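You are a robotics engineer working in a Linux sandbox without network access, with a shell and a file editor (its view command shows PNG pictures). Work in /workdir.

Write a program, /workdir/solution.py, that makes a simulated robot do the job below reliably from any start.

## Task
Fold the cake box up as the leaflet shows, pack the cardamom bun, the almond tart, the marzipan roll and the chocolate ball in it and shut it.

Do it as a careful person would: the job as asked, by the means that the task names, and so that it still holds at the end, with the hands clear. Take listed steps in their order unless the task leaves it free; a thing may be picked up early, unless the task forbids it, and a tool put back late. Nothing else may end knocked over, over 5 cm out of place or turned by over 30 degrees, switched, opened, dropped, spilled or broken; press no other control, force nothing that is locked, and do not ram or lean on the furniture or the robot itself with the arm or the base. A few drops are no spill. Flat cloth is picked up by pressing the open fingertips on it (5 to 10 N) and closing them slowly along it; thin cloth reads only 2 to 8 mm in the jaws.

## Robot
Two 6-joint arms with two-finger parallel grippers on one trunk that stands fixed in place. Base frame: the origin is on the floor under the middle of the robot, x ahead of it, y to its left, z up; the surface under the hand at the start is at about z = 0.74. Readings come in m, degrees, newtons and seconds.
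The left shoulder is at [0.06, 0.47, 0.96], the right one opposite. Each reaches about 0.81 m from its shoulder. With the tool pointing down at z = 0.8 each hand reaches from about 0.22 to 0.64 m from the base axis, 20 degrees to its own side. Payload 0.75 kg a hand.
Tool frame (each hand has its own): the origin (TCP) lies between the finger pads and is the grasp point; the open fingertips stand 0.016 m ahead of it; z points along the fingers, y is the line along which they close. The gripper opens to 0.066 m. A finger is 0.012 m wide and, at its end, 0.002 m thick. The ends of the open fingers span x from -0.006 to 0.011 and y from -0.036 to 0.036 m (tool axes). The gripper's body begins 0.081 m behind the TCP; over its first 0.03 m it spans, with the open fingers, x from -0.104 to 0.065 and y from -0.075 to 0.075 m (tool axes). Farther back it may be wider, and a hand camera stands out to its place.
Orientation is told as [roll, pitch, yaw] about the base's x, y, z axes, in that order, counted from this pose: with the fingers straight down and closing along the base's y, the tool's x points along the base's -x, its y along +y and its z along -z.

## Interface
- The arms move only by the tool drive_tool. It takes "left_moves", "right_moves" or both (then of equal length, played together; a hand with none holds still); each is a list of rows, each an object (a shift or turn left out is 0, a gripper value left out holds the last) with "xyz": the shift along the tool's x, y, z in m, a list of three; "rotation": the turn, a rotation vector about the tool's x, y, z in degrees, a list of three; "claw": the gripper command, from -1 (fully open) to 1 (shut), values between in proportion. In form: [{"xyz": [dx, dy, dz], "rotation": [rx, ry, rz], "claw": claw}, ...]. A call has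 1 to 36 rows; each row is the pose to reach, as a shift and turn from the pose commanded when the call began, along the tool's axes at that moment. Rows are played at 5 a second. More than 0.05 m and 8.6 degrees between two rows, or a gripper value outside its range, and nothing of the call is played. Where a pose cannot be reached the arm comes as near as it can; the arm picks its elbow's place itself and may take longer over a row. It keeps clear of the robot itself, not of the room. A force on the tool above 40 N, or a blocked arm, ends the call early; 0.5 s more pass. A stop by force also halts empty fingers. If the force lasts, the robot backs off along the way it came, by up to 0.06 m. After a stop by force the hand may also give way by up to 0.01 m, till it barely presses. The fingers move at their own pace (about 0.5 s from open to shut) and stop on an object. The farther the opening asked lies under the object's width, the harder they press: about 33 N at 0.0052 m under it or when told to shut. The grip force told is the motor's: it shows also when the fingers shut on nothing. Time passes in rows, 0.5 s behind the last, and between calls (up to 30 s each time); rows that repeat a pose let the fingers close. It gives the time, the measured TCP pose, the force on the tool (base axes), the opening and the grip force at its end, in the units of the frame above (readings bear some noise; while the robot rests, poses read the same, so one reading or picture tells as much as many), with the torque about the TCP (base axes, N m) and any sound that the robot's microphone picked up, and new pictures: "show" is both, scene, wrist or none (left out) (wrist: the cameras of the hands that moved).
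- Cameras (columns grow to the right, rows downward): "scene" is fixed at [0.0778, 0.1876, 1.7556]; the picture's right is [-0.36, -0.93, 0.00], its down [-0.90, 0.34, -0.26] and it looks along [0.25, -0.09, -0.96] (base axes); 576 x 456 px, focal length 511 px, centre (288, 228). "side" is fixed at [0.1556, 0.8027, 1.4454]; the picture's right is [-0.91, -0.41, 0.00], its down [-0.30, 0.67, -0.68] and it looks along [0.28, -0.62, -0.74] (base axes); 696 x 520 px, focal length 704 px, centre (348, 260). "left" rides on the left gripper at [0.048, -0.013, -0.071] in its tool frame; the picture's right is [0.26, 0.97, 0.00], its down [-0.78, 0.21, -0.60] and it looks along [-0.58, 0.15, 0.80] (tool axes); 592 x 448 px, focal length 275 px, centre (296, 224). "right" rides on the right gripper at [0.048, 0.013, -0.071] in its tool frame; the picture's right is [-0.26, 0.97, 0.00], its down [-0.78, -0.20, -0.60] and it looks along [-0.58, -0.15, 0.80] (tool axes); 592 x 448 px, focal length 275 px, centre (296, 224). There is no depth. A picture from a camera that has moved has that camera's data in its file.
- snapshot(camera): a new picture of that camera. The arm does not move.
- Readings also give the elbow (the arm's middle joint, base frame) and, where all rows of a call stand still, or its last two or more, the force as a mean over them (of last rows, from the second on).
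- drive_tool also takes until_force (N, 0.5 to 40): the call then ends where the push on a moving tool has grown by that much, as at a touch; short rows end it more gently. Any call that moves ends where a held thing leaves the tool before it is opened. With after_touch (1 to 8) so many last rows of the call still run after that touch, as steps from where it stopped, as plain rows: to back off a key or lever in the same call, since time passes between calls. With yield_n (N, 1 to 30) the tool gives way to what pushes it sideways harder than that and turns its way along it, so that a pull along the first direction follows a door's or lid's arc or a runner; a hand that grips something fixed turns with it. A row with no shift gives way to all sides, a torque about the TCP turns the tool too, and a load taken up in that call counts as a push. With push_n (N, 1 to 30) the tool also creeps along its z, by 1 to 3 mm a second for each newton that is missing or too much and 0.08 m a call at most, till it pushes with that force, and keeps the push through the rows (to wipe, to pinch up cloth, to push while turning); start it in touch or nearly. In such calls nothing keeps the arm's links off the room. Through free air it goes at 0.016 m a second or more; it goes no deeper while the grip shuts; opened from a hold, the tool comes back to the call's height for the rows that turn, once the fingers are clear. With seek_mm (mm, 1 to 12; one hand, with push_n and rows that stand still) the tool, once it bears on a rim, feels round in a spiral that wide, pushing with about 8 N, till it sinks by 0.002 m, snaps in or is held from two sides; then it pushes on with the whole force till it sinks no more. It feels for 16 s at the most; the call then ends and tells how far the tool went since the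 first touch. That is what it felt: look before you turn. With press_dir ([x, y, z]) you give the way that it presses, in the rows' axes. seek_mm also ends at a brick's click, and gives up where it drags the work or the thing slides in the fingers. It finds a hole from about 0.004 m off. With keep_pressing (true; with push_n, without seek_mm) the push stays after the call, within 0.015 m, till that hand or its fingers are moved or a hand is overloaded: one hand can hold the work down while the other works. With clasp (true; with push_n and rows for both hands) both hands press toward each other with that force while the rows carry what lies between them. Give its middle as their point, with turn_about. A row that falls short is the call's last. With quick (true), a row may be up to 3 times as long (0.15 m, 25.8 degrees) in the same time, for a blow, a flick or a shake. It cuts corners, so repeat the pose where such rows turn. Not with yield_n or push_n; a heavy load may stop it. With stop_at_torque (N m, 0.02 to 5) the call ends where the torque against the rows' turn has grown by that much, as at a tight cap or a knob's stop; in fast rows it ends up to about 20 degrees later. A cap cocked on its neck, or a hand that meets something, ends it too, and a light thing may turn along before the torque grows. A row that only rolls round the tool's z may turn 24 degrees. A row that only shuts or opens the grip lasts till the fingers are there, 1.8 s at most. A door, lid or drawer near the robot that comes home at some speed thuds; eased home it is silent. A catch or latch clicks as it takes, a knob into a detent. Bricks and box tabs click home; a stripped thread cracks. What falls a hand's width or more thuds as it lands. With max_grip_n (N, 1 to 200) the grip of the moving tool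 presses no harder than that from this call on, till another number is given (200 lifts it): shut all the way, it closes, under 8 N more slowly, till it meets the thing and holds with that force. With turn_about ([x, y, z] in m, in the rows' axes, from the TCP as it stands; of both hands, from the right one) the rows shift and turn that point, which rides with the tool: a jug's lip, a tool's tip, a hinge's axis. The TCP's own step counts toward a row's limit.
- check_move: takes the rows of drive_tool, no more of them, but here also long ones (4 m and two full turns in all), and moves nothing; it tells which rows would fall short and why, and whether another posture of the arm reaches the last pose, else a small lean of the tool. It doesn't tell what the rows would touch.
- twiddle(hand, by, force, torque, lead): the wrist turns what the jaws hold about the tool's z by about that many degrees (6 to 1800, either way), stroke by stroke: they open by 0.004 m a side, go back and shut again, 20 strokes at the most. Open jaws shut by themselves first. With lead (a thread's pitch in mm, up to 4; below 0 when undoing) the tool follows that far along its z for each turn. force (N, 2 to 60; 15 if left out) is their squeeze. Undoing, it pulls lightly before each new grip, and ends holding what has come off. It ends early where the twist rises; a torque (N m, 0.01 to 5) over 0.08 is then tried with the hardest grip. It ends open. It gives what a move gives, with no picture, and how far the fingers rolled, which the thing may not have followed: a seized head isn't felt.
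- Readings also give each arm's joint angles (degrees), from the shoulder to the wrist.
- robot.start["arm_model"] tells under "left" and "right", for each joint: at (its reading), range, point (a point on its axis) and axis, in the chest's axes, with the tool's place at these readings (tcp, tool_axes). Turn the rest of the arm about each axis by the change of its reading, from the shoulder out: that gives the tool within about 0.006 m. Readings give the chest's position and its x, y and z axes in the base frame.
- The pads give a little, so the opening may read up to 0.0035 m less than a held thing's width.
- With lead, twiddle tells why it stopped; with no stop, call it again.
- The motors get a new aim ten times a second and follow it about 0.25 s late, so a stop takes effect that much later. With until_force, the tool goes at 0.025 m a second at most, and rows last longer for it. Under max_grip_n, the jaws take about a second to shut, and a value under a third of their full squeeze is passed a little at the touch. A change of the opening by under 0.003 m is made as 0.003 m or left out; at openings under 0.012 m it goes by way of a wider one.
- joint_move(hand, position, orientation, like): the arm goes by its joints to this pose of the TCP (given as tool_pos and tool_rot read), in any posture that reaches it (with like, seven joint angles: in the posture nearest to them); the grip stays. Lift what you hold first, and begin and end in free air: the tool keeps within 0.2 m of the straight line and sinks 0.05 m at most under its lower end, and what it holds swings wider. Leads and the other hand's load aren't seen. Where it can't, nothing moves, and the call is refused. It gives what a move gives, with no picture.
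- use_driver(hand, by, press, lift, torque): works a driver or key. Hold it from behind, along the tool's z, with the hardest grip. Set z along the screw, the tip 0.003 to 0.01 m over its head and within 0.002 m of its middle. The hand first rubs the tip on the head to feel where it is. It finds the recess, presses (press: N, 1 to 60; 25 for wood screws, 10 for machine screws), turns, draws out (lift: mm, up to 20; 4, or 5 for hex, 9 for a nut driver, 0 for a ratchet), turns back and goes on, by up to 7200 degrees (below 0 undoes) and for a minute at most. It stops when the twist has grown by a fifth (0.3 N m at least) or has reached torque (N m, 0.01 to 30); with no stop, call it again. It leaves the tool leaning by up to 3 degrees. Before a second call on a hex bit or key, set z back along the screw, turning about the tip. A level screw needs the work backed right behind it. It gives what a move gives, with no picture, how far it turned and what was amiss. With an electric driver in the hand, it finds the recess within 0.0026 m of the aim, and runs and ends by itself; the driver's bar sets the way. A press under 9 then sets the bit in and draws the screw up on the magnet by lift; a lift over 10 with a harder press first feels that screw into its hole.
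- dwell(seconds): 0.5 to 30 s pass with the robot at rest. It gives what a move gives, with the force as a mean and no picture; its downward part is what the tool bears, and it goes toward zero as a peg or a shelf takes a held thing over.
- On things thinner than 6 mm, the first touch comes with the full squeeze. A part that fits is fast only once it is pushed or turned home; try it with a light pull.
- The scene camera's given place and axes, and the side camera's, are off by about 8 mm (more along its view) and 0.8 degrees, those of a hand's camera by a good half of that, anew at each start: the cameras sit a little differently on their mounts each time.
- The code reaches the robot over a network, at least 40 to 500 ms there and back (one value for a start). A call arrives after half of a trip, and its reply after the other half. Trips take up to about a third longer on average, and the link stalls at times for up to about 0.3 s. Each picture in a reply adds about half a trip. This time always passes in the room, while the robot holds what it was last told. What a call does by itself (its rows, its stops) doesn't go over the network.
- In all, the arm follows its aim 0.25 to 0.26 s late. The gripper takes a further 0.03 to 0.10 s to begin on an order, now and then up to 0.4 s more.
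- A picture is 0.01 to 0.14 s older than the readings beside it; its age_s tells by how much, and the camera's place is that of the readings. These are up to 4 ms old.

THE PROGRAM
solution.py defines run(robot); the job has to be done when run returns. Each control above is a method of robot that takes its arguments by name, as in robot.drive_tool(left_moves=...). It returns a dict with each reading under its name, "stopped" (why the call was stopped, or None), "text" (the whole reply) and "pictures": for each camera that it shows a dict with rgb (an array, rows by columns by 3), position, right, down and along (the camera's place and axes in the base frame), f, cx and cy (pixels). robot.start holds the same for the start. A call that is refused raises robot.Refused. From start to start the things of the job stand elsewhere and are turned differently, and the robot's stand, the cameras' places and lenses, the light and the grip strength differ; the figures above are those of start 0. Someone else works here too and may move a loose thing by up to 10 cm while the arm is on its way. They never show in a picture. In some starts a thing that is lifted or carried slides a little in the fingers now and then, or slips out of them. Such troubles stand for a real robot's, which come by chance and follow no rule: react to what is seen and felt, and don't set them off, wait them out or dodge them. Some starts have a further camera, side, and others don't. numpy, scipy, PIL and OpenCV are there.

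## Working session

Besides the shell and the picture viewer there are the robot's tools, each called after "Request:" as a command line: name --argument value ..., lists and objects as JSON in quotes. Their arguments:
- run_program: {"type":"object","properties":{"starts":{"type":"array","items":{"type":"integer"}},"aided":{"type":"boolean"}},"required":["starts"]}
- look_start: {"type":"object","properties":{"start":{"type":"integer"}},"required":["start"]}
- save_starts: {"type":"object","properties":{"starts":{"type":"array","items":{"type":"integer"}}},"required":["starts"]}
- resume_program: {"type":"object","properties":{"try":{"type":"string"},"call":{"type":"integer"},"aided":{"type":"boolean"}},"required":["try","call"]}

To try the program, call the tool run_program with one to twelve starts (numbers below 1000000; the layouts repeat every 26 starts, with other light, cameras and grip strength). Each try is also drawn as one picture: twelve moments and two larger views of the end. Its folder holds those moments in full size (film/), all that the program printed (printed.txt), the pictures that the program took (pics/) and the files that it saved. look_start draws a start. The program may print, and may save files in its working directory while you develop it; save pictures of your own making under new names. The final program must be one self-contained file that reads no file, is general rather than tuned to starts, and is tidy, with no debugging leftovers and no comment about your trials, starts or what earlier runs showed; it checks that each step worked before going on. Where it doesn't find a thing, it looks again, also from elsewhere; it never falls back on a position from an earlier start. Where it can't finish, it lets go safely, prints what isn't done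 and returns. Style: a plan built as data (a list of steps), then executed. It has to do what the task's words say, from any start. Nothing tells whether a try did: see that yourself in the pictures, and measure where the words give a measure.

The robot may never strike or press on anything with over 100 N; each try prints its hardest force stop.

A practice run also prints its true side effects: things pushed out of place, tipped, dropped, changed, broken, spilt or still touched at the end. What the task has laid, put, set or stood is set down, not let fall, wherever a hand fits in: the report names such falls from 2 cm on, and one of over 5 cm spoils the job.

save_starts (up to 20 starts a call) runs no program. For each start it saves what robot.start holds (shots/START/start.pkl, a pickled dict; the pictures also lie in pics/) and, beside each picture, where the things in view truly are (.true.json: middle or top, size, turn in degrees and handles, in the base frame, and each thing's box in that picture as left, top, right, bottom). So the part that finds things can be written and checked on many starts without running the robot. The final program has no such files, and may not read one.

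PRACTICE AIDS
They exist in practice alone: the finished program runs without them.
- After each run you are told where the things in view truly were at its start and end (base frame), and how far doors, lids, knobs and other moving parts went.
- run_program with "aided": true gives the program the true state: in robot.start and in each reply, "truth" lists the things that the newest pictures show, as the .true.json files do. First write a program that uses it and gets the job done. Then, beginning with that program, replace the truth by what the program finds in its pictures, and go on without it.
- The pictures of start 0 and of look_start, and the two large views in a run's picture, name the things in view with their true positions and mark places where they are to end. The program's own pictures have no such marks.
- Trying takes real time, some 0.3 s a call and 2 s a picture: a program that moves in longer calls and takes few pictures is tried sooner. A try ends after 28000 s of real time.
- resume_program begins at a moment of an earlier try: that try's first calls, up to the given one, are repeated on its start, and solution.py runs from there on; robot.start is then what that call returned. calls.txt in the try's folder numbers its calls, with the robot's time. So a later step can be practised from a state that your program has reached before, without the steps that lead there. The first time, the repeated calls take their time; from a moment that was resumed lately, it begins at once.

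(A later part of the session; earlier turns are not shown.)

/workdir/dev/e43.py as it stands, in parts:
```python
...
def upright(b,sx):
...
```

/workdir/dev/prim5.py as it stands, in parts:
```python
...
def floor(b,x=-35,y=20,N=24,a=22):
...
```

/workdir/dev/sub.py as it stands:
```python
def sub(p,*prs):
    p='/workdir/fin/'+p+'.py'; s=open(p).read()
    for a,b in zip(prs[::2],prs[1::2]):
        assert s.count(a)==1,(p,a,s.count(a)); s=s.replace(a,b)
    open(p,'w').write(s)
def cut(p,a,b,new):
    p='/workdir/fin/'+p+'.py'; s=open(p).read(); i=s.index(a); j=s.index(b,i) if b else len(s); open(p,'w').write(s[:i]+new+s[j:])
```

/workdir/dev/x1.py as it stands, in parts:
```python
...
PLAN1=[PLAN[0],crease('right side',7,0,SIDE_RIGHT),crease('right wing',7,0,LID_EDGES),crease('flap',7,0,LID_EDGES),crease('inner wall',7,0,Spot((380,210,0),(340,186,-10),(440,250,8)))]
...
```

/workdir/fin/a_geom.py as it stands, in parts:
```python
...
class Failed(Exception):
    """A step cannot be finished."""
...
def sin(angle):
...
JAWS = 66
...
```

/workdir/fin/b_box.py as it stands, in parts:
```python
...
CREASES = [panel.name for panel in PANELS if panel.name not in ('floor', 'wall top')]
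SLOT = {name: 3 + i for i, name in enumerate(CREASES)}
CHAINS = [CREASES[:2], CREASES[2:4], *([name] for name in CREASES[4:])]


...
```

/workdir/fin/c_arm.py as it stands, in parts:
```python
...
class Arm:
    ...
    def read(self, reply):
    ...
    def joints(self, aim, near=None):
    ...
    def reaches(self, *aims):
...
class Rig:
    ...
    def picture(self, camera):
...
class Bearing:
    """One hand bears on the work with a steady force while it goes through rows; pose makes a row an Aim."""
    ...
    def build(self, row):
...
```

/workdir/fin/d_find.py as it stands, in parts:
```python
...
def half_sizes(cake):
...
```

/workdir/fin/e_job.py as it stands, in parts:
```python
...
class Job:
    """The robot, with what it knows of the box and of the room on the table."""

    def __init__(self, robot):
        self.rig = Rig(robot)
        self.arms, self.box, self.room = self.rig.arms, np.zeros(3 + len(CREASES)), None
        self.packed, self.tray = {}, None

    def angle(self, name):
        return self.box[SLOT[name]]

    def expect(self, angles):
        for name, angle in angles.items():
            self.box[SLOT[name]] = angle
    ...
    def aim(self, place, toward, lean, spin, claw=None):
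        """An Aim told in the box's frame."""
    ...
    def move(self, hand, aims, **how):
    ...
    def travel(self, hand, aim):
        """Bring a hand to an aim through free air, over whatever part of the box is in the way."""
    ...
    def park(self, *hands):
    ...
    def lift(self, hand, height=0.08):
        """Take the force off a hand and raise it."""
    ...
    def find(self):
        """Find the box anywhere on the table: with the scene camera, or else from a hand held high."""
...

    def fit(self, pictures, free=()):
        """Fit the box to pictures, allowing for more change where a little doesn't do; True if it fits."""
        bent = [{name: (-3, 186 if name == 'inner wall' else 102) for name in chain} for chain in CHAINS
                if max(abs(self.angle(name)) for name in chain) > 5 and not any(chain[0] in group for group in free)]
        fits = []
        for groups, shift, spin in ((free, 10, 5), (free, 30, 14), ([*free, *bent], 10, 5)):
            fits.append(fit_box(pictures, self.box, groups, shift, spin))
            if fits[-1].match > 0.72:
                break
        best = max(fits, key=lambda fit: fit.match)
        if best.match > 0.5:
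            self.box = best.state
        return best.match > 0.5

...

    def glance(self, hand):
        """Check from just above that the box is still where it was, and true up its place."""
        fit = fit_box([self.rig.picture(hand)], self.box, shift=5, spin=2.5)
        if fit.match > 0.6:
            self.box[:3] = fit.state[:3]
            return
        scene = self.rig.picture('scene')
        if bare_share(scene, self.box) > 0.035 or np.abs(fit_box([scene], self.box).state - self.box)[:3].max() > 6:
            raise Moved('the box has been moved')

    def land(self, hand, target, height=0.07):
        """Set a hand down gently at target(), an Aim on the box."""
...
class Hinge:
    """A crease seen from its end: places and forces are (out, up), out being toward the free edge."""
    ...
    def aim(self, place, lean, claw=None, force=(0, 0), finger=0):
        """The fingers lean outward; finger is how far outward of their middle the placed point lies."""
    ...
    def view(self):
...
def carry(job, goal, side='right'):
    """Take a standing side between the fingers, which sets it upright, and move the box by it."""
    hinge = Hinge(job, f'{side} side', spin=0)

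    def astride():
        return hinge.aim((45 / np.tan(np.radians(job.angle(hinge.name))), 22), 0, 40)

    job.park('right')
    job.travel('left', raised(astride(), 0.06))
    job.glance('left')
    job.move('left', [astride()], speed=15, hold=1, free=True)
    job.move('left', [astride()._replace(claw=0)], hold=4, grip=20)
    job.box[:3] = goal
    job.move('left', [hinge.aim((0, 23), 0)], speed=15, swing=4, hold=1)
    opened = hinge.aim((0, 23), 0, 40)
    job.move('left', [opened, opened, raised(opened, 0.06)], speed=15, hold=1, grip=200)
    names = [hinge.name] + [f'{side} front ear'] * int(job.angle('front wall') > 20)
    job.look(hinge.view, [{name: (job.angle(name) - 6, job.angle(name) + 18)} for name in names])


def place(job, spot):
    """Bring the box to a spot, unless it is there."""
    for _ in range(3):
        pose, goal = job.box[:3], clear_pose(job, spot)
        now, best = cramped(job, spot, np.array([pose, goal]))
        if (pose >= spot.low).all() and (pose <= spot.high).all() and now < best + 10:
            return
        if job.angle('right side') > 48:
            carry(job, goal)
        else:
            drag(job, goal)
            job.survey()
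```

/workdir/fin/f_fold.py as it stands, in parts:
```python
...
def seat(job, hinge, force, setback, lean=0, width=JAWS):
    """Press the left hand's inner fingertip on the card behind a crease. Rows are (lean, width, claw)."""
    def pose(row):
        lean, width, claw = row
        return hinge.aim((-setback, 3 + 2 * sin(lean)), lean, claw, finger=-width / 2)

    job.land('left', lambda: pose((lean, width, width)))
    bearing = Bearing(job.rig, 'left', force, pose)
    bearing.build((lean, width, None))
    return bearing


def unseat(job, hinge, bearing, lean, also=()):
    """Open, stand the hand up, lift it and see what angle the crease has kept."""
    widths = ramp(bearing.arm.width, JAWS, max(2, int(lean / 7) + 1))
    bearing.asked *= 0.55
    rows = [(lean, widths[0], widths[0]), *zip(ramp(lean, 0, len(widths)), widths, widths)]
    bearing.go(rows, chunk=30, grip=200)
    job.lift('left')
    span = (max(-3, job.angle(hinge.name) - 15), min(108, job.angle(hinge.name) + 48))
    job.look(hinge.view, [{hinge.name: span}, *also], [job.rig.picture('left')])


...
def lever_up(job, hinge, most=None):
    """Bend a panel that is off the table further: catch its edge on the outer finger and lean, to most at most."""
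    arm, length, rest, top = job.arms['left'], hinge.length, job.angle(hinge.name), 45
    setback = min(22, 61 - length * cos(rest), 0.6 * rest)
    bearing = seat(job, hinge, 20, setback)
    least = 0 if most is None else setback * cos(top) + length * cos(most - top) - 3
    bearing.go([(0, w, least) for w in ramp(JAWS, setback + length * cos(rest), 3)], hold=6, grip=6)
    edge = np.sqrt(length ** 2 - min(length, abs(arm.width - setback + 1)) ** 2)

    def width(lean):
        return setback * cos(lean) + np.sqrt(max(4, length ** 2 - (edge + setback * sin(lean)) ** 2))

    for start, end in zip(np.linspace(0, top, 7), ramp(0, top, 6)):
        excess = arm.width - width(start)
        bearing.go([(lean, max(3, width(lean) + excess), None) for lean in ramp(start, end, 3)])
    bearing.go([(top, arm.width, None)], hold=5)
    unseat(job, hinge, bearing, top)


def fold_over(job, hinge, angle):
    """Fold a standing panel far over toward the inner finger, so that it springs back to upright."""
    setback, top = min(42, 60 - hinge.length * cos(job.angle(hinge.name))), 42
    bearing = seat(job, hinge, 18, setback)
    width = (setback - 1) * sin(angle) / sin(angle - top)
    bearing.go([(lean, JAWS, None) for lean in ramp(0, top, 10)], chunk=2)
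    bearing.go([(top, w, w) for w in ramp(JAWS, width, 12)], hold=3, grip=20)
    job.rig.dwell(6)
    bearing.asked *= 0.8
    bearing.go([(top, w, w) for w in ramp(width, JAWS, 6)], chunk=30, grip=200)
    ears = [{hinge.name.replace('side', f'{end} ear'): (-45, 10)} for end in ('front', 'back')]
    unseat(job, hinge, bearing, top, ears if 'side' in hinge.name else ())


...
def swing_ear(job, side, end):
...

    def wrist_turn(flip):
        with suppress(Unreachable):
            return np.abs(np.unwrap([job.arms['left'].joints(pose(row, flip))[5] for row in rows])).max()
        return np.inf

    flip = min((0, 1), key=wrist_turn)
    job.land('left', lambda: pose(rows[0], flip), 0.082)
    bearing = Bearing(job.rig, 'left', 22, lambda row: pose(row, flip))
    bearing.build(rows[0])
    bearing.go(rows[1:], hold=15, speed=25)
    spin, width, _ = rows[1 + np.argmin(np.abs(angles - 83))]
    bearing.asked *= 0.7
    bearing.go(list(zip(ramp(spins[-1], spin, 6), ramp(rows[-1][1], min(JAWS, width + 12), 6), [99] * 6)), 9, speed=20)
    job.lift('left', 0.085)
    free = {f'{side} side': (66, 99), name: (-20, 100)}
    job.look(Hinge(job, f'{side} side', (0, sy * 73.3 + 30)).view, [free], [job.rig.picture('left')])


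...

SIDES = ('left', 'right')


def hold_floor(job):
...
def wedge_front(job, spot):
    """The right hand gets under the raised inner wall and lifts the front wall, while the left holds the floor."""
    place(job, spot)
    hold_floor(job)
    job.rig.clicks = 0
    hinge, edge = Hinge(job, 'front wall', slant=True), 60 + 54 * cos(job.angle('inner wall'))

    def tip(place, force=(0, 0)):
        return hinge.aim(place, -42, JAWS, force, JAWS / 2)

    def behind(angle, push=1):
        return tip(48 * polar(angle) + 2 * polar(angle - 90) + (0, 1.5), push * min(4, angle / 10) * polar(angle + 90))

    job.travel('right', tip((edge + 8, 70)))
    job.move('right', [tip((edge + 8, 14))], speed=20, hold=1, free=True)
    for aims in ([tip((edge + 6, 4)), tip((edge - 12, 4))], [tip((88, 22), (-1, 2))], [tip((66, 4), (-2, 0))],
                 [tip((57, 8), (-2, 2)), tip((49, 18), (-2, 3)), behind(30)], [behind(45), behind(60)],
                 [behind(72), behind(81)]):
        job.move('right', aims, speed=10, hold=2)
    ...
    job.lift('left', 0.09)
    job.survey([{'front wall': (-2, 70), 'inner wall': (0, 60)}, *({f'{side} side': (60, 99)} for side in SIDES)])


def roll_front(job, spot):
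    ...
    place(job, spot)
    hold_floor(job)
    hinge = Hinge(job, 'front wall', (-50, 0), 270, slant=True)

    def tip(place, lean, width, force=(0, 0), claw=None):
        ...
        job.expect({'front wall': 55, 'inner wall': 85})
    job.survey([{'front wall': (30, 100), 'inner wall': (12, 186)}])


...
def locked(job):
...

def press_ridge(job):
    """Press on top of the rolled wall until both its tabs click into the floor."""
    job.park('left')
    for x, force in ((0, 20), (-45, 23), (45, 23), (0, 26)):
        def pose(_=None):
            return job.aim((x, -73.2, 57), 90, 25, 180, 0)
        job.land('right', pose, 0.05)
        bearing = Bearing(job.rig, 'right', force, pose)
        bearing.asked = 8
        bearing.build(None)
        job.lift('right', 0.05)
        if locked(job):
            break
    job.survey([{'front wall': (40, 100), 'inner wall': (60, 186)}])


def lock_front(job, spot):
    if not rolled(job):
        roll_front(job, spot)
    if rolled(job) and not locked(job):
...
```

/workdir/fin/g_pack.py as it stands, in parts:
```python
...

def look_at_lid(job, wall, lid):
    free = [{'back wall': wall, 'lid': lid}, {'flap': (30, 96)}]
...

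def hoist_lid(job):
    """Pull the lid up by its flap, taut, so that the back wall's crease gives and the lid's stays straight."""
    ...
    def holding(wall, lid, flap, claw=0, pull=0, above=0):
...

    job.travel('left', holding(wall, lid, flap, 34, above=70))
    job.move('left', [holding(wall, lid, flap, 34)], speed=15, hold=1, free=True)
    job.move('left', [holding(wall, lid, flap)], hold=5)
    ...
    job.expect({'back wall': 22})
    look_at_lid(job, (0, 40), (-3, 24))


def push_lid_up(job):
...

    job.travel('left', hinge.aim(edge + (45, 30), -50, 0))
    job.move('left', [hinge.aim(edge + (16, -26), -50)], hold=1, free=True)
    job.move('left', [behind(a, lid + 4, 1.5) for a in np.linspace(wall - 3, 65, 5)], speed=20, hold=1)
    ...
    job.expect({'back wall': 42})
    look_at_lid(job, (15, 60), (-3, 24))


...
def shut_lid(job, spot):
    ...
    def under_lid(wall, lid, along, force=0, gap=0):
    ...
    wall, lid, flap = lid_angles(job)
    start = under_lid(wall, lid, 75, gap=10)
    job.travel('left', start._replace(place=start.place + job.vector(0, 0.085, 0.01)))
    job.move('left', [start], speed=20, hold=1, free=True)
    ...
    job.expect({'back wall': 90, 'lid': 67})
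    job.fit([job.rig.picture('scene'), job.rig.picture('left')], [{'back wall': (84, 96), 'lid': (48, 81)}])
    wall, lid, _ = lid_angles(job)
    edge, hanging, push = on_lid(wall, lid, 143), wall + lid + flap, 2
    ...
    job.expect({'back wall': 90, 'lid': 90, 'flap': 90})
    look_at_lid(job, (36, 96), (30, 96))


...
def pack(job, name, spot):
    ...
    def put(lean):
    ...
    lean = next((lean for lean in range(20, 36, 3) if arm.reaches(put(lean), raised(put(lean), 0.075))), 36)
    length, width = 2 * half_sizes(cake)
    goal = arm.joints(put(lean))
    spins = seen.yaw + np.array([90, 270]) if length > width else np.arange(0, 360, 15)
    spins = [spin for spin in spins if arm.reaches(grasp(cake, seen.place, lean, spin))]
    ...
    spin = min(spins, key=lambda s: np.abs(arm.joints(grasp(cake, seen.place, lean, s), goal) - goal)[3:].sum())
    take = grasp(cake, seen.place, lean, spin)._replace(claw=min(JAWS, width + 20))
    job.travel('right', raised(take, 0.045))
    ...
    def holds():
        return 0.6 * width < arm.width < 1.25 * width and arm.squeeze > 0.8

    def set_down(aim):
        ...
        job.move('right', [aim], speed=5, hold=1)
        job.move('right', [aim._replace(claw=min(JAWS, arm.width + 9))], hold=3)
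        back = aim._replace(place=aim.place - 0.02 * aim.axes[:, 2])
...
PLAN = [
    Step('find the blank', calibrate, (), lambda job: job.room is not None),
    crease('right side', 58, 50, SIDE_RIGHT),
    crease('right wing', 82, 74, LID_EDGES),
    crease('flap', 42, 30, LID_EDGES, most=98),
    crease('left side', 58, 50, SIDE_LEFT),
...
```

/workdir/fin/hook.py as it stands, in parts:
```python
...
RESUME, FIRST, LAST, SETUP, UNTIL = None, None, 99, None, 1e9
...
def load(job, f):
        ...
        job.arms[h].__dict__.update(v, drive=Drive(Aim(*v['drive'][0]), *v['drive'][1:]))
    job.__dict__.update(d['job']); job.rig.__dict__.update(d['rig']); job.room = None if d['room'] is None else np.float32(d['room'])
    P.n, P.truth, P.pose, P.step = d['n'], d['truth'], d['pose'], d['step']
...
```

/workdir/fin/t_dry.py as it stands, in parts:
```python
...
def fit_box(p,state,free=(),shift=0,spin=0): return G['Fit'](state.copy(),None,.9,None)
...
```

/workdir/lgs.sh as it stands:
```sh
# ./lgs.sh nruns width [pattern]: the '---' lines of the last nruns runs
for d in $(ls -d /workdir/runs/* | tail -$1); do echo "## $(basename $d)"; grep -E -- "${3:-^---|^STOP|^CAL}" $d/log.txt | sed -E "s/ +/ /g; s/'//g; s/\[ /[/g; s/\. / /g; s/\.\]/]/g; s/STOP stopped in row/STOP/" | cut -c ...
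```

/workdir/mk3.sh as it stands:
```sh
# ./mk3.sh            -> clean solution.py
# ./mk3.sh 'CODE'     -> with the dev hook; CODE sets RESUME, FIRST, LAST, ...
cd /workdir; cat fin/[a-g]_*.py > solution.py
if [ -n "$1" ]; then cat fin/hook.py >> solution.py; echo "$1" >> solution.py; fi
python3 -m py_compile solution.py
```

```bash
cd /workdir
python3 - <<'E'
exec(open('/workdir/dev/sub.py').read())
sub('b_box',"CHAINS = [CREASES[:2], CREASES[2:4], *([name] for name in CREASES[4:])]\n","")
sub('e_job',"""    \"\"\"The robot, with what it knows of the box and of the room on the table.\"\"\"
""","""    \"\"\"The robot, with what it knows of the box and of the room on the table.

    loose lists the groups of creases that were worked since the last look, each as {name: range}.
    \"\"\"
""","self.packed, self.tray = {}, None","self.loose, self.packed, self.tray = [], {}, None")
cut('e_job',"    def fit(self, pictures","    def glance(",'''    def fit(self, pictures):
        """Fit the box to pictures, searching wider where it doesn't fit well nearby; True if it fits."""
        best = fit_box(pictures, self.box, self.loose)
        if best.match < 0.7:
            wide = fit_box(pictures, self.box, self.loose, 30, 14)
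            best = wide if wide.match > best.match + 0.08 else best
        if best.match > 0.5:
            self.box, self.loose = best.state, []
        return best.match > 0.5

    def look(self, view, earlier=()):
        """Measure the box from a view of the left hand."""
        if not self.arms['right'].aim.force.any():
            self.park('right')
        for _ in range(3):
            with suppress(Unreachable):
                self.travel('left', view())
            if self.fit([self.rig.picture('left'), *earlier, self.rig.picture('scene')]):
                return
            if self.arms['right'].aim.force.any():
                self.lift('right')
            self.find()
            earlier = ()
        raise Failed('the box does not look as it should')

    def survey(self):
        self.look(lambda: self.aim((0, -20, 130), 0, 0, 0, JAWS))

''')
sub('e_job',"""    job.move('left', [astride()], speed=15, hold=1, free=True)
""","""    names = [hinge.name] + [f'{side} front ear'] * int(job.angle('front wall') > 20)
    job.loose = [{name: (job.angle(name) - 6, job.angle(name) + 18)} for name in names]
    job.move('left', [astride()], speed=15, hold=1, free=True)
""","""    names = [hinge.name] + [f'{side} front ear'] * int(job.angle('front wall') > 20)
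    job.look(hinge.view, [{name: (job.angle(name) - 6, job.angle(name) + 18)} for name in names])
""","""    job.look(hinge.view)
""")
sub('f_fold',"""    bearing = Bearing(job.rig, 'left', force, pose)
    bearing.build((lean""","""    job.loose = [{hinge.name: (max(-3, job.angle(hinge.name) - 15), min(108, job.angle(hinge.name) + 48))}]
    bearing = Bearing(job.rig, 'left', force, pose)
    bearing.build((lean""",
"def unseat(job, hinge, bearing, lean, also=()):","def unseat(job, hinge, bearing, lean):",
"""    span = (max(-3, job.angle(hinge.name) - 15), min(108, job.angle(hinge.name) + 48))
    job.look(hinge.view, [{hinge.name: span}, *also], [job.rig.picture('left')])
""","""    job.look(hinge.view, [job.rig.picture('left')])
""",
"""    width = (setback - 1) * sin(angle) / sin(angle - top)
""","""    if 'side' in hinge.name:
        job.loose += [{hinge.name.replace('side', f'{end} ear'): (-45, 10)} for end in ('front', 'back')]
    width = (setback - 1) * sin(angle) / sin(angle - top)
""",
"""    ears = [{hinge.name.replace('side', f'{end} ear'): (-45, 10)} for end in ('front', 'back')]
    unseat(job, hinge, bearing, top, ears if 'side' in hinge.name else ())
""","""    unseat(job, hinge, bearing, top)
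""",
"""    bearing = Bearing(job.rig, 'left', 22, lambda row: pose(row, flip))
""","""    job.loose = [{f'{side} side': (66, 99), name: (-20, 100)}]
    bearing = Bearing(job.rig, 'left', 22, lambda row: pose(row, flip))
""",
"""    free = {f'{side} side': (66, 99), name: (-20, 100)}
    job.look(Hinge(job, f'{side} side', (0, sy * 73.3 + 30)).view, [free], [job.rig.picture('left')])
""","""    job.look(Hinge(job, f'{side} side', (0, sy * 73.3 + 30)).view, [job.rig.picture('left')])
""",
"""    job.rig.clicks = 0
""","""    job.rig.clicks = 0
    job.loose = [{'front wall': (-2, 70), 'inner wall': (0, 60)}, *({f'{side} side': (60, 99)} for side in SIDES)]
""",
"""    job.survey([{'front wall': (-2, 70), 'inner wall': (0, 60)}, *({f'{side} side': (60, 99)} for side in SIDES)])
""","""    job.survey()
""",
"""    hinge = Hinge(job, 'front wall', (-50, 0), 270, slant=True)
""","""    hinge, job.loose = Hinge(job, 'front wall', (-50, 0), 270, slant=True), [ROLL]
""",
"    job.survey([{'front wall': (30, 100), 'inner wall': (12, 186)}])\n","    job.survey()\n",
"SIDES = ('left', 'right')\n","SIDES = ('left', 'right')\nROLL = {'front wall': (30, 100), 'inner wall': (12, 186)}\n")
cut('f_fold',"def press_ridge","def lock_front",'''def press_ridge(job):
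    """Press on the inner edge of the rolled wall's top until both its tabs click into the floor."""
    job.park('left')
    job.loose, arm = [ROLL], job.arms['right']
    lean = next((lean for lean in (3, 6, 9) if arm.reaches(job.aim((-15, -66, 110), 90, lean, 180))), 12)
    for y, force in ((-69.5, 20), (-67, 23), (-72, 26)):
        def pose(_=None):
            return job.aim((-15, y, 58), 90, lean, 180, 0)
        job.land('right', pose, 0.05)
        bearing = Bearing(job.rig, 'right', force, pose)
        bearing.asked = 8
        bearing.build(None)
        job.lift('right', 0.05)
        if locked(job):
            break
    job.survey()


''')
cut('g_pack',"def look_at_lid","def hoist_lid",'''def loosen_lid(job, wall, lid):
    job.loose = [{'back wall': wall, 'lid': lid}, {'flap': (30, 96)}]


def look_at_lid(job):
    job.look(lambda: job.aim((-40, 150, 230), 0, 0, 90, JAWS))


''')
sub('g_pack',"""    job.travel('left', holding(wall, lid, flap, 34, above=70))
""","""    loosen_lid(job, (0, 40), (-3, 24))
    job.travel('left', holding(wall, lid, flap, 34, above=70))
""","    look_at_lid(job, (0, 40), (-3, 24))\n","    look_at_lid(job)\n",
"""    job.travel('left', hinge.aim(edge + (45, 30), -50, 0))
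""","""    loosen_lid(job, (9, 60), (-3, 24))
    job.travel('left', hinge.aim(edge + (45, 30), -50, 0))
""","    look_at_lid(job, (15, 60), (-3, 24))\n","    look_at_lid(job)\n",
"""    start = under_lid(wall, lid, 75, gap=10)
""","""    loosen_lid(job, (30, 96), (-3, 96))
    start = under_lid(wall, lid, 75, gap=10)
""",
"""    job.fit([job.rig.picture('scene'), job.rig.picture('left')], [{'back wall': (84, 96), 'lid': (48, 81)}])
""","""    pictures = [job.rig.picture('scene'), job.rig.picture('left')]
    job.box = fit_box(pictures, job.box, [{'back wall': (84, 96), 'lid': (48, 81)}]).state
""","    look_at_lid(job, (36, 96), (30, 96))\n","    look_at_lid(job)\n",
"""    length, width = 2 * half_sizes(cake)
    goal = arm.joints(put(lean))
""","""    length, width = 2 * half_sizes(cake)
    goal, gape = arm.joints(put(lean)), max(40, width + 10)
""","._replace(claw=min(JAWS, width + 20))","._replace(claw=gape)","[aim._replace(claw=min(JAWS, arm.width + 9))]","[aim._replace(claw=gape)]",
"return 0.6 * width < arm.width < 1.25 * width and arm.squeeze > 0.8","return width - 16 < arm.width < width + 4 and arm.squeeze > 0.8")
E
sed -i "s/    job.__dict__.update(d\['job'\])/    job.__dict__.update(d['job'])/" fin/hook.py; grep -n 'CHAINS\|\.fit(' fin/*.py dev/ov.py; python3 fin/t_dry.py 380 160 2 2>&1 | tail -8
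python3 - <<'E'
import pickle,numpy as np
np.set_printoptions(suppress=True,precision=1,linewidth=200)
print(pickle.load(open('/workdir/runs/076_start48/1840.ck','rb'))['job']['box'])
E
```

```text
fin/e_job.py:104:            if self.fit([self.rig.picture('left'), *earlier, self.rig.picture('scene')]):
The box is folded, packed and shut.
--- NEAR ['q2'] right [0.361 0.141 0.752] [65. 67. 37. -5. 50. 11.]
--- NEAR ['q2'] right [0.291 0.155 0.766] [ 63.  67.  35.  24.  59. -56.]
dry 1571 s 1287 calls /tmp/tmpgi8sfwjk
[332.9 107.4  -4.6  88.1 181.3   0.1   0.   58.9  92.1  87.1  80.3  82.5  90.8  87.    0.2  86.8]
```

```bash
cd /workdir && python3 - <<'E'
s=open('/workdir/dev/x1.py').read()
s=s[:s.index('CONFIG=')]+'''def fix(job): job.box[SLOT['left back ear']]=74
CONFIG=lambda t: dict(RESUME='076_start48/1840',FIRST=14,SETUP=fix,UNTIL=2350) if t>1 else dict(PLAN=PLAN1,UNTIL=480)
'''
open('/workdir/dev/x1.py','w').write(s)
E
./mk3.sh "$(cat dev/x1.py)"; sed -n '63,68p' runs/076_start48/calls.txt | cut -c1-80
```

```text
63 92.5 s check_move
64 95.0 s drive_tool
65 95.1 s check_move
66 96.9 s drive_tool
67 97.0 s check_move
68 98.8 s drive_tool
```

Request:
resume_program --try "076_start48" --call 1840 --aided true

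```text
start 48: the program ran to its end; ended at 2613 s after 727 calls; force stops 0; side effects: none; picture: runs/077_start48/film.png
truly, at the start (base frame, m): cake box middle [0.378, 0.155, 0.741], turned 2.0 degrees; cardamom bun middle [0.369, -0.141, 0.757], turned -163.0 degrees; cake box inside top [0.378, 0.156, 0.743], turned 2.0 degrees; almond tart middle [0.316, -0.253, 0.757], turned -79.0 degrees; marzipan roll middle [0.399, -0.229, 0.756], turned -68.0 degrees; chocolate ball middle [0.288, -0.162, 0.759], turned -163.0 degrees; cake box front wall middle [0.381, 0.052, 0.741], turned to -0.0 degrees (shut 90.0, open 0.0); cake box left side middle [0.26, 0.151, 0.741], turned to -0.0 degrees (shut 90.0, open 0.0); cake box wall top middle [0.382, 0.022, 0.741], turned to -0.0 degrees (shut 90.0, open 0.0); cake box left front ear middle [0.263, 0.049, 0.741], turned to -0.0 degrees (shut 90.0, open 0.0); cake box inner wall middle [0.383, -0.008, 0.741], turned to -0.0 degrees (shut 90.0, open 0.0); cake tray middle [0.344, -0.198, 0.745], turned -163.0 degrees; cake box back wall middle [0.375, 0.258, 0.741], turned to -0.0 degrees (shut 90.0, open 0.0); cake box right side middle [0.496, 0.159, 0.741], turned to -0.0 degrees (shut 90.0, open 0.0); cake box right front ear middle [0.499, 0.056, 0.741], turned to -0.0 degrees (shut 90.0, open 0.0); cake box left back ear middle [0.257, 0.253, 0.741], turned to 0.0 degrees (shut 90.0, open 0.0)
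truly, at the end (base frame, m): cake box middle [0.332, 0.111, 0.741], turned -5.0 degrees; cardamom bun middle [0.357, 0.14, 0.756], turned -136.0 degrees; cake box inside top [0.333, 0.112, 0.743], turned -5.0 degrees; almond tart middle [0.283, -0.267, 0.757], turned -85.0 degrees; marzipan roll middle [0.389, -0.234, 0.756], turned -68.0 degrees; chocolate ball middle [0.281, -0.165, 0.759], turned -164.0 degrees; cake box lid flap middle [0.35, 0.327, 0.896], turned to 56.5 degrees (shut 90.0, open 0.0); cake box left lid wing middle [0.258, 0.275, 0.842], turned to 89.3 degrees (shut 90.0, open 0.0); cake box lid middle [0.346, 0.279, 0.825], turned to 3.4 degrees (shut 90.0, open 0.0); cake box right lid wing middle [0.433, 0.261, 0.842], turned to 87.6 degrees (shut 90.0, open 0.0); cake tray middle [0.331, -0.204, 0.745], turned -166.0 degrees; cake box back wall middle [0.34, 0.207, 0.759], turned to 39.9 degrees (shut 90.0, open 0.0); cake box left back ear middle [0.273, 0.193, 0.771], turned to 82.8 degrees (shut 90.0, open 0.0); cake box right back ear middle [0.405, 0.183, 0.771], turned to 80.8 degrees (shut 90.0, open 0.0); cake box left side middle [0.238, 0.118, 0.768], turned to 83.0 degrees (shut 90.0, open 0.0); cake box right side middle [0.427, 0.103, 0.768], turned to 83.0 degrees (shut 90.0, open 0.0)
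truly, parts that move: cake box front wall turns from 90 (shut) to 0 (open) degrees: -0 at the start, -0 to 90.6 on the way, 41.7 at the end; cake box left side turns from 90 (shut) to 0 (open) degrees: -0 at the start, -0 to 90.5 on the way, 83 at the end; cake box wall top turns from 90 (shut) to 0 (open) degrees: -0 at the start, -0 to 98.3 on the way, 51.8 at the end; cake box left front ear turns from 90 (shut) to 0 (open) degrees: -0 at the start, -0 to 92.2 on the way, 78.9 at the end; cake box inner wall turns from 90 (shut) to 0 (open) degrees: -0 at the start, -0 to 109.3 on the way, 59.3 at the end; cake box back wall turns from 90 (shut) to 0 (open) degrees: -0 at the start, -1.2 to 90.6 on the way, 39.9 at the end; cake box right side turns from 90 (shut) to 0 (open) degrees: -0 at the start, -0 to 90.5 on the way, 83 at the end; cake box right front ear turns from 90 (shut) to 0 (open) degrees: -0 at the start, -0 to 92.7 on the way, 79.9 at the end
Could not pack the almond tart: the box has been moved.
Not done: pack the almond tart; pack the marzipan roll; pack the chocolate ball; shut the lid
```

```bash
cd /workdir; ./lgs.sh 1 170 '^---|^STOP|^===|^TEXT|^SHORT|press_ridge r' | head -70
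```

```text
## 077_start48
=== STEP 14 roll the inner wall over and click it home 1840 t1618
 1847 land<press_ridge r 1629.5 [-17.4 -71.0 66.8] e -2.4 -1.5 -1.2 / -0.4 0.2 -0.1 ff 0 0 0 F 2 6 5 b 1 w 0.0 25.4
 1849 land<press_ridge r 1630.8 [-16.7 -69.2 58.9] e -1.7 0.3 0.9 / -0.1 0.1 -0.1 ff 0 0 0 F 1 2 10 b 5 w 0.0 25.8
 1851 build<press_ridge r 1632.0 [-16.6 -69.2 58.9] e -1.6 0.3 0.9 / -0.1 0.1 -0.1 ff 0 0 -8 F 2 3 16 b 12 w 0.0 25.8
 1853 build<press_ridge r 1633.1 [-16.6 -69.4 58.8] e -1.6 0.1 0.8 / 0.0 0.0 -0.1 ff 0 0 -14 F 0 1 20 b 20 w 0.0 26.1
 1855 lift<press_ridge r 1634.8 [-17.6 -69.7 104.2] e -2.6 -0.2 -3.8 / -0.5 0.3 -0.0 ff 0 0 0 F -2 -3 -7 b -2 w 0.0 25.7
 1860 land<press_ridge r 1637.6 [-17.3 -66.4 63.4] e -2.3 0.6 -4.6 / -0.2 0.0 -0.0 ff 0 0 0 F 3 5 5 b 1 w 0.0 25.6
 1862 land<press_ridge r 1638.9 [-17.1 -66.1 58.8] e -2.1 0.9 0.8 / -0.2 0.0 -0.0 ff 0 0 0 F 3 8 12 b 9 w 0.0 25.5
 1864 build<press_ridge r 1640.1 [-17.2 -66.2 58.9] e -2.2 0.8 0.9 / 0.2 0.0 0.2 ff 0 0 -8 F -3 -9 14 b 14 w 0.0 26.1
 1866 build<press_ridge r 1641.2 [-17.0 -66.3 58.9] e -2.0 0.7 0.9 / 0.3 0.0 0.2 ff 0 0 -14 F 6 18 23 b 30 w 0.0 26.2
 1868 build<press_ridge r 1642.3 [-17.1 -66.3 59.0] e -2.1 0.7 1.0 / 0.2 0.1 0.2 ff 0 0 -9 F -6 -14 14 b 12 w 0.0 25.3
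 1870 build<press_ridge r 1643.4 [-17.1 -66.6 59.0] e -2.1 0.4 1.0 / 0.1 0.1 0.2 ff 0 0 -15 F -4 -11 19 b 17 w 0.0 25.6
 1872 build<press_ridge r 1644.6 [-17.0 -66.4 58.8] e -2.0 0.6 0.8 / 0.2 0.0 0.2 ff 0 0 -18 F 1 1 25 b 25 w 0.0 25.7
 1874 lift<press_ridge r 1646.3 [-17.6 -67.4 102.7] e -2.6 -0.4 -5.3 / -0.5 0.3 0.1 ff 0 0 0 F -2 -3 -8 b -3 w 0.0 25.9
 1880 land<press_ridge r 1649.4 [-15.1 -71.6 69.0] e -0.1 0.4 1.0 / 0.2 -0.1 0.2 ff 0 0 0 F 1 5 5 b 1 w 0.0 26.1
 1882 land<press_ridge r 1650.7 [-15.1 -71.6 58.8] e -0.1 0.4 0.8 / 0.3 -0.1 0.1 ff 0 0 0 F 1 5 4 b 1 w 0.0 25.7
 1884 build<press_ridge r 1651.8 [-14.9 -71.8 58.6] e 0.1 0.2 0.6 / 0.2 -0.1 0.1 ff 0 0 -8 F 6 14 14 b 14 w 0.0 25.9
 1886 build<press_ridge r 1652.9 [-14.9 -72.1 58.7] e 0.1 -0.1 0.7 / 0.2 0.1 0.1 ff 0 0 -14 F 7 17 19 b 20 w 0.0 25.5
 1888 build<press_ridge r 1654.0 [-14.8 -72.8 58.9] e 0.2 -0.8 0.9 / 0.2 0.2 0.1 ff 0 0 -19 F 5 14 26 b 30 w 0.0 25.6
 1890 build<press_ridge r 1655.1 [-14.9 -72.8 58.9] e 0.1 -0.8 0.9 / 0.2 0.2 0.1 ff 0 0 -16 F 7 17 24 b 29 w 0.0 25.9
 1892 build<press_ridge r 1656.3 [-14.9 -73.1 58.9] e 0.1 -1.1 0.9 / 0.1 0.2 0.1 ff 0 0 -15 F -3 -7 17 b 16 w 0.0 25.7
 1894 lift<press_ridge r 1658.0 [-14.5 -74.1 106.6] e 0.5 -2.1 -1.4 / -0.7 0.3 -0.2 ff 0 0 0 F -1 -2 -7 b -3 w 0.0 25.4
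--- survey<press_ridge 1900 t1668 332 108 -5 d 0.7 0.2 0.1 fw90(-3) iw178(+4) f60 rs90 rfe90(-3) rbe80 rw88(-5) ls90 lfe90(-3) lbe74 lw90(-3) 
 1907 land<press_ridge r 1681.2 [-16.6 -69.3 65.3] e -1.6 0.2 -2.7 / -0.4 0.1 0.3 ff 0 0 0 F 3 4 5 b 1 w 0.0 25.4
 1909 land<press_ridge r 1682.5 [-16.2 -68.4 58.9] e -1.2 1.1 0.9 / -0.2 0.0 0.3 ff 0 0 0 F 3 5 10 b 7 w 0.0 25.6
 1911 build<press_ridge r 1683.6 [-16.0 -68.5 58.8] e -1.0 1.0 0.8 / 0.2 -0.1 0.3 ff 0 0 -8 F 6 14 19 b 24 w 0.0 25.4
 1913 build<press_ridge r 1684.7 [-16.1 -68.5 58.9] e -1.1 1.0 0.9 / 0.2 -0.1 0.3 ff 0 0 -4 F -6 -17 10 b 7 w 0.0 25.2
 1915 build<press_ridge r 1685.8 [-16.1 -68.5 58.9] e -1.1 1.0 0.9 / 0.3 -0.1 0.3 ff 0 0 -10 F 4 11 19 b 24 w 0.0 25.9
 1917 build<press_ridge r 1686.9 [-16.1 -68.5 58.8] e -1.1 1.0 0.8 / 0.4 -0.1 0.3 ff 0 0 -8 F 7 15 18 b 24 w 0.0 25.9
 1919 build<press_ridge r 1688.0 [-16.1 -68.6 58.9] e -1.1 0.9 0.9 / 0.4 -0.1 0.3 ff 0 0 -6 F -0 -2 13 b 14 w 0.0 25.8
 1921 lift<press_ridge r 1689.7 [-18.2 -70.8 103.2] e -3.2 -1.3 -4.8 / -0.6 0.2 -0.0 ff 0 0 0 F -1 -3 -7 b -2 w 0.0 25.9
 1926 land<press_ridge r 1692.5 [-16.8 -65.8 67.4] e -1.8 1.2 -0.6 / 0.1 -0.3 -0.1 ff 0 0 0 F 2 4 4 b -0 w 0.0 25.9
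 1928 land<press_ridge r 1693.8 [-17.3 -65.7 59.1] e -2.3 1.3 1.1 / -0.2 -0.1 -0.1 ff 0 0 0 F 1 1 9 b 4 w 0.0 25.7
 1930 build<press_ridge r 1695.0 [-17.2 -65.7 59.1] e -2.2 1.3 1.1 / -0.1 -0.1 -0.2 ff 0 0 -8 F 5 15 17 b 18 w 0.0 26.1
 1932 build<press_ridge r 1696.1 [-17.2 -65.7 59.1] e -2.2 1.3 1.1 / 0.0 -0.1 -0.2 ff 0 0 -12 F -2 -2 17 b 16 w 0.0 25.3
 1934 build<press_ridge r 1697.2 [-17.1 -65.9 59.1] e -2.1 1.1 1.1 / 0.1 0.0 -0.2 ff 0 0 -18 F 2 2 24 b 26 w 0.0 25.8
 1936 build<press_ridge r 1698.3 [-17.2 -65.9 59.1] e -2.2 1.1 1.1 / 0.1 0.0 -0.2 ff 0 0 -16 F 2 4 22 b 25 w 0.0 25.8
 1938 lift<press_ridge r 1700.1 [-17.4 -66.2 104.6] e -2.4 0.8 -3.4 / -0.6 0.2 -0.0 ff 0 0 0 F -0 -3 -8 b -3 w 0.0 25.9
 1944 land<press_ridge r 1703.0 [-14.4 -72.3 69.1] e 0.6 -0.3 1.1 / 0.3 -0.2 -0.2 ff 0 0 0 F 1 5 4 b -0 w 0.0 25.5
 1946 land<press_ridge r 1704.3 [-14.4 -72.1 58.5] e 0.6 -0.1 0.5 / 0.0 -0.1 -0.3 ff 0 0 0 F -2 -4 7 b 1 w 0.0 26.1
 1948 build<press_ridge r 1705.5 [-14.3 -72.3 58.5] e 0.7 -0.3 0.5 / 0.0 0.0 0.1 ff 0 0 -8 F -5 -14 10 b 0 w 0.0 26.2
 1950 build<press_ridge r 1706.6 [-14.2 -72.6 58.6] e 0.8 -0.6 0.6 / -0.1 0.1 0.1 ff 0 0 -14 F -5 -12 16 b 9 w 0.0 25.6
 1952 build<press_ridge r 1707.7 [-14.0 -72.8 58.8] e 1.0 -0.8 0.8 / -0.1 0.1 0.1 ff 0 0 -20 F 5 10 25 b 25 w 0.0 26.1
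 1954 lift<press_ridge r 1709.4 [-14.0 -73.1 105.8] e 1.0 -1.1 -2.2 / -0.3 -0.1 -0.3 ff 0 0 0 F -1 -2 -7 b -2 w 0.0 25.7
--- survey<press_ridge 1960 t1720 332 107 -5 d 0.6 0.4 -0.0 fw90(-4) iw176(+5) f60 rs90 rfe90(-3) rbe80 rw88(-5) ls90 lfe90(-3) lbe74 lw90 
 1967 land<press_ridge r 1732.5 [-16.1 -69.5 65.8] e -1.1 -0.0 -2.2 / -0.3 0.1 0.3 ff 0 0 0 F 2 5 4 b 1 w 0.0 26.0
 1969 land<press_ridge r 1733.8 [-16.1 -69.4 58.8] e -1.1 0.1 0.8 / -0.4 0.1 0.3 ff 0 0 0 F 3 6 10 b 7 w 0.0 25.6
 1971 build<press_ridge r 1735.0 [-16.0 -69.2 58.9] e -1.0 0.3 0.9 / -0.3 0.1 0.3 ff 0 0 -8 F 2 6 17 b 15 w 0.0 25.9
 1973 build<press_ridge r 1736.1 [-16.0 -69.3 58.9] e -1.0 0.2 0.9 / -0.3 0.1 0.3 ff 0 0 -13 F 3 6 21 b 20 w 0.0 25.6
 1975 lift<press_ridge r 1737.8 [-16.5 -69.7 107.4] e -1.5 -0.2 -0.6 / -0.6 0.2 -0.1 ff 0 0 0 F 0 -2 -7 b -2 w 0.0 25.8
 1980 land<press_ridge r 1740.6 [-14.3 -66.8 64.7] e 0.7 0.2 -3.3 / 0.1 -0.4 -0.2 ff 0 0 0 F 3 5 4 b 1 w 0.0 26.1
 1982 land<press_ridge r 1741.9 [-15.3 -67.0 58.9] e -0.3 0.0 0.9 / -0.1 -0.1 -0.2 ff 0 0 0 F 3 6 10 b 7 w 0.0 25.5
 1984 build<press_ridge r 1743.0 [-15.2 -67.0 58.9] e -0.2 -0.0 0.9 / 0.0 -0.2 -0.2 ff 0 0 -8 F -1 -6 15 b 12 w 0.0 25.7
 1986 build<press_ridge r 1744.1 [-15.1 -67.1 58.9] e -0.1 -0.1 0.9 / 0.0 -0.2 -0.2 ff 0 0 -14 F 5 12 22 b 25 w 0.0 25.7
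 1988 lift<press_ridge r 1746.1 [-15.8 -65.8 106.0] e -0.8 1.2 -2.0 / -0.5 -0.1 -0.4 ff 0 0 0 F 10 25 -1 b 8 w 0.0 25.7
 1994 land<press_ridge r 1749.1 [-13.9 -72.0 67.4] e 1.1 0.0 -0.6 / -0.0 -0.3 -0.2 ff 0 0 0 F 1 3 5 b 1 w 0.0 26.0
 1996 land<press_ridge r 1750.4 [-14.0 -72.4 58.6] e 1.0 -0.4 0.6 / -0.1 -0.3 -0.3 ff 0 0 0 F -3 -5 5 b -1 w 0.0 25.6
 1998 build<press_ridge r 1751.5 [-13.8 -72.4 58.6] e 1.2 -0.4 0.6 / 0.3 -0.3 -0.3 ff 0 0 -8 F 7 17 15 b 22 w 0.0 26.2
 2000 build<press_ridge r 1752.7 [-13.8 -72.6 58.6] e 1.2 -0.6 0.6 / 0.3 -0.3 -0.3 ff 0 0 -12 F 4 8 17 b 22 w 0.0 26.0
 2002 build<press_ridge r 1753.8 [-13.7 -72.8 58.8] e 1.3 -0.8 0.8 / 0.4 -0.3 -0.3 ff 0 0 -15 F 7 18 22 b 29 w 0.0 25.5
 2004 lift<press_ridge r 1755.5 [-12.8 -72.7 106.6] e 2.2 -0.7 -1.4 / -0.7 0.0 -0.3 ff 0 0 0 F -1 -3 -8 b -4 w 0.0 25.9
--- survey<press_ridge 2010 t1766 332 107 -5 d 0.7 2.2 -0.1 fw90(-6) iw176(+7) f60 rs90 rfe90(-3) rbe80 rw88(-5) ls90 lfe90(-3) lbe74 lw90 
 2018 land<press_ridge r 1778.8 [-15.3 -69.5 65.0] e -0.3 0.0 -3.0 / -0.3 -0.1 0.2 ff 0 0 0 F 3 6 4 b 1 w 0.0 24.1
 2020 land<press_ridge r 1780.2 [-15.0 -69.3 59.0] e -0.0 0.2 1.0 / -0.0 -0.2 0.3 ff 0 0 0 F 2 6 9 b 5 w 0.0 23.7
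 2022 build<press_ridge r 1781.3 [-15.0 -69.3 59.0] e 0.0 0.2 1.0 / 0.2 -0.3 0.3 ff 0 0 -8 F 6 16 17 b 23 w 0.0 23.2
 2024 lift<press_ridge r 1783.0 [-16.4 -70.0 106.1] e -1.4 -0.5 -1.9 / -0.5 0.0 -0.0 ff 0 0 0 F 0 -1 -8 b -3 w 0.0 23.4
 2029 land<press_ridge r 1785.9 [-15.1 -67.2 65.3] e -0.1 -0.2 -2.7 / -0.2 -0.1 0.3 ff 0 0 0 F 1 5 5 b 1 w 0.0 23.8
 2031 land<press_ridge r 1787.2 [-15.1 -67.6 59.0] e -0.1 -0.6 1.0 / -0.3 -0.1 0.2 ff 0 0 0 F 3 9 10 b 7 w 0.0 23.8
 2033 build<press_ridge r 1788.3 [-15.0 -67.6 59.0] e -0.0 -0.6 1.0 / -0.1 -0.1 0.2 ff 0 0 -8 F 4 13 18 b 21 w 0.0 23.5
```

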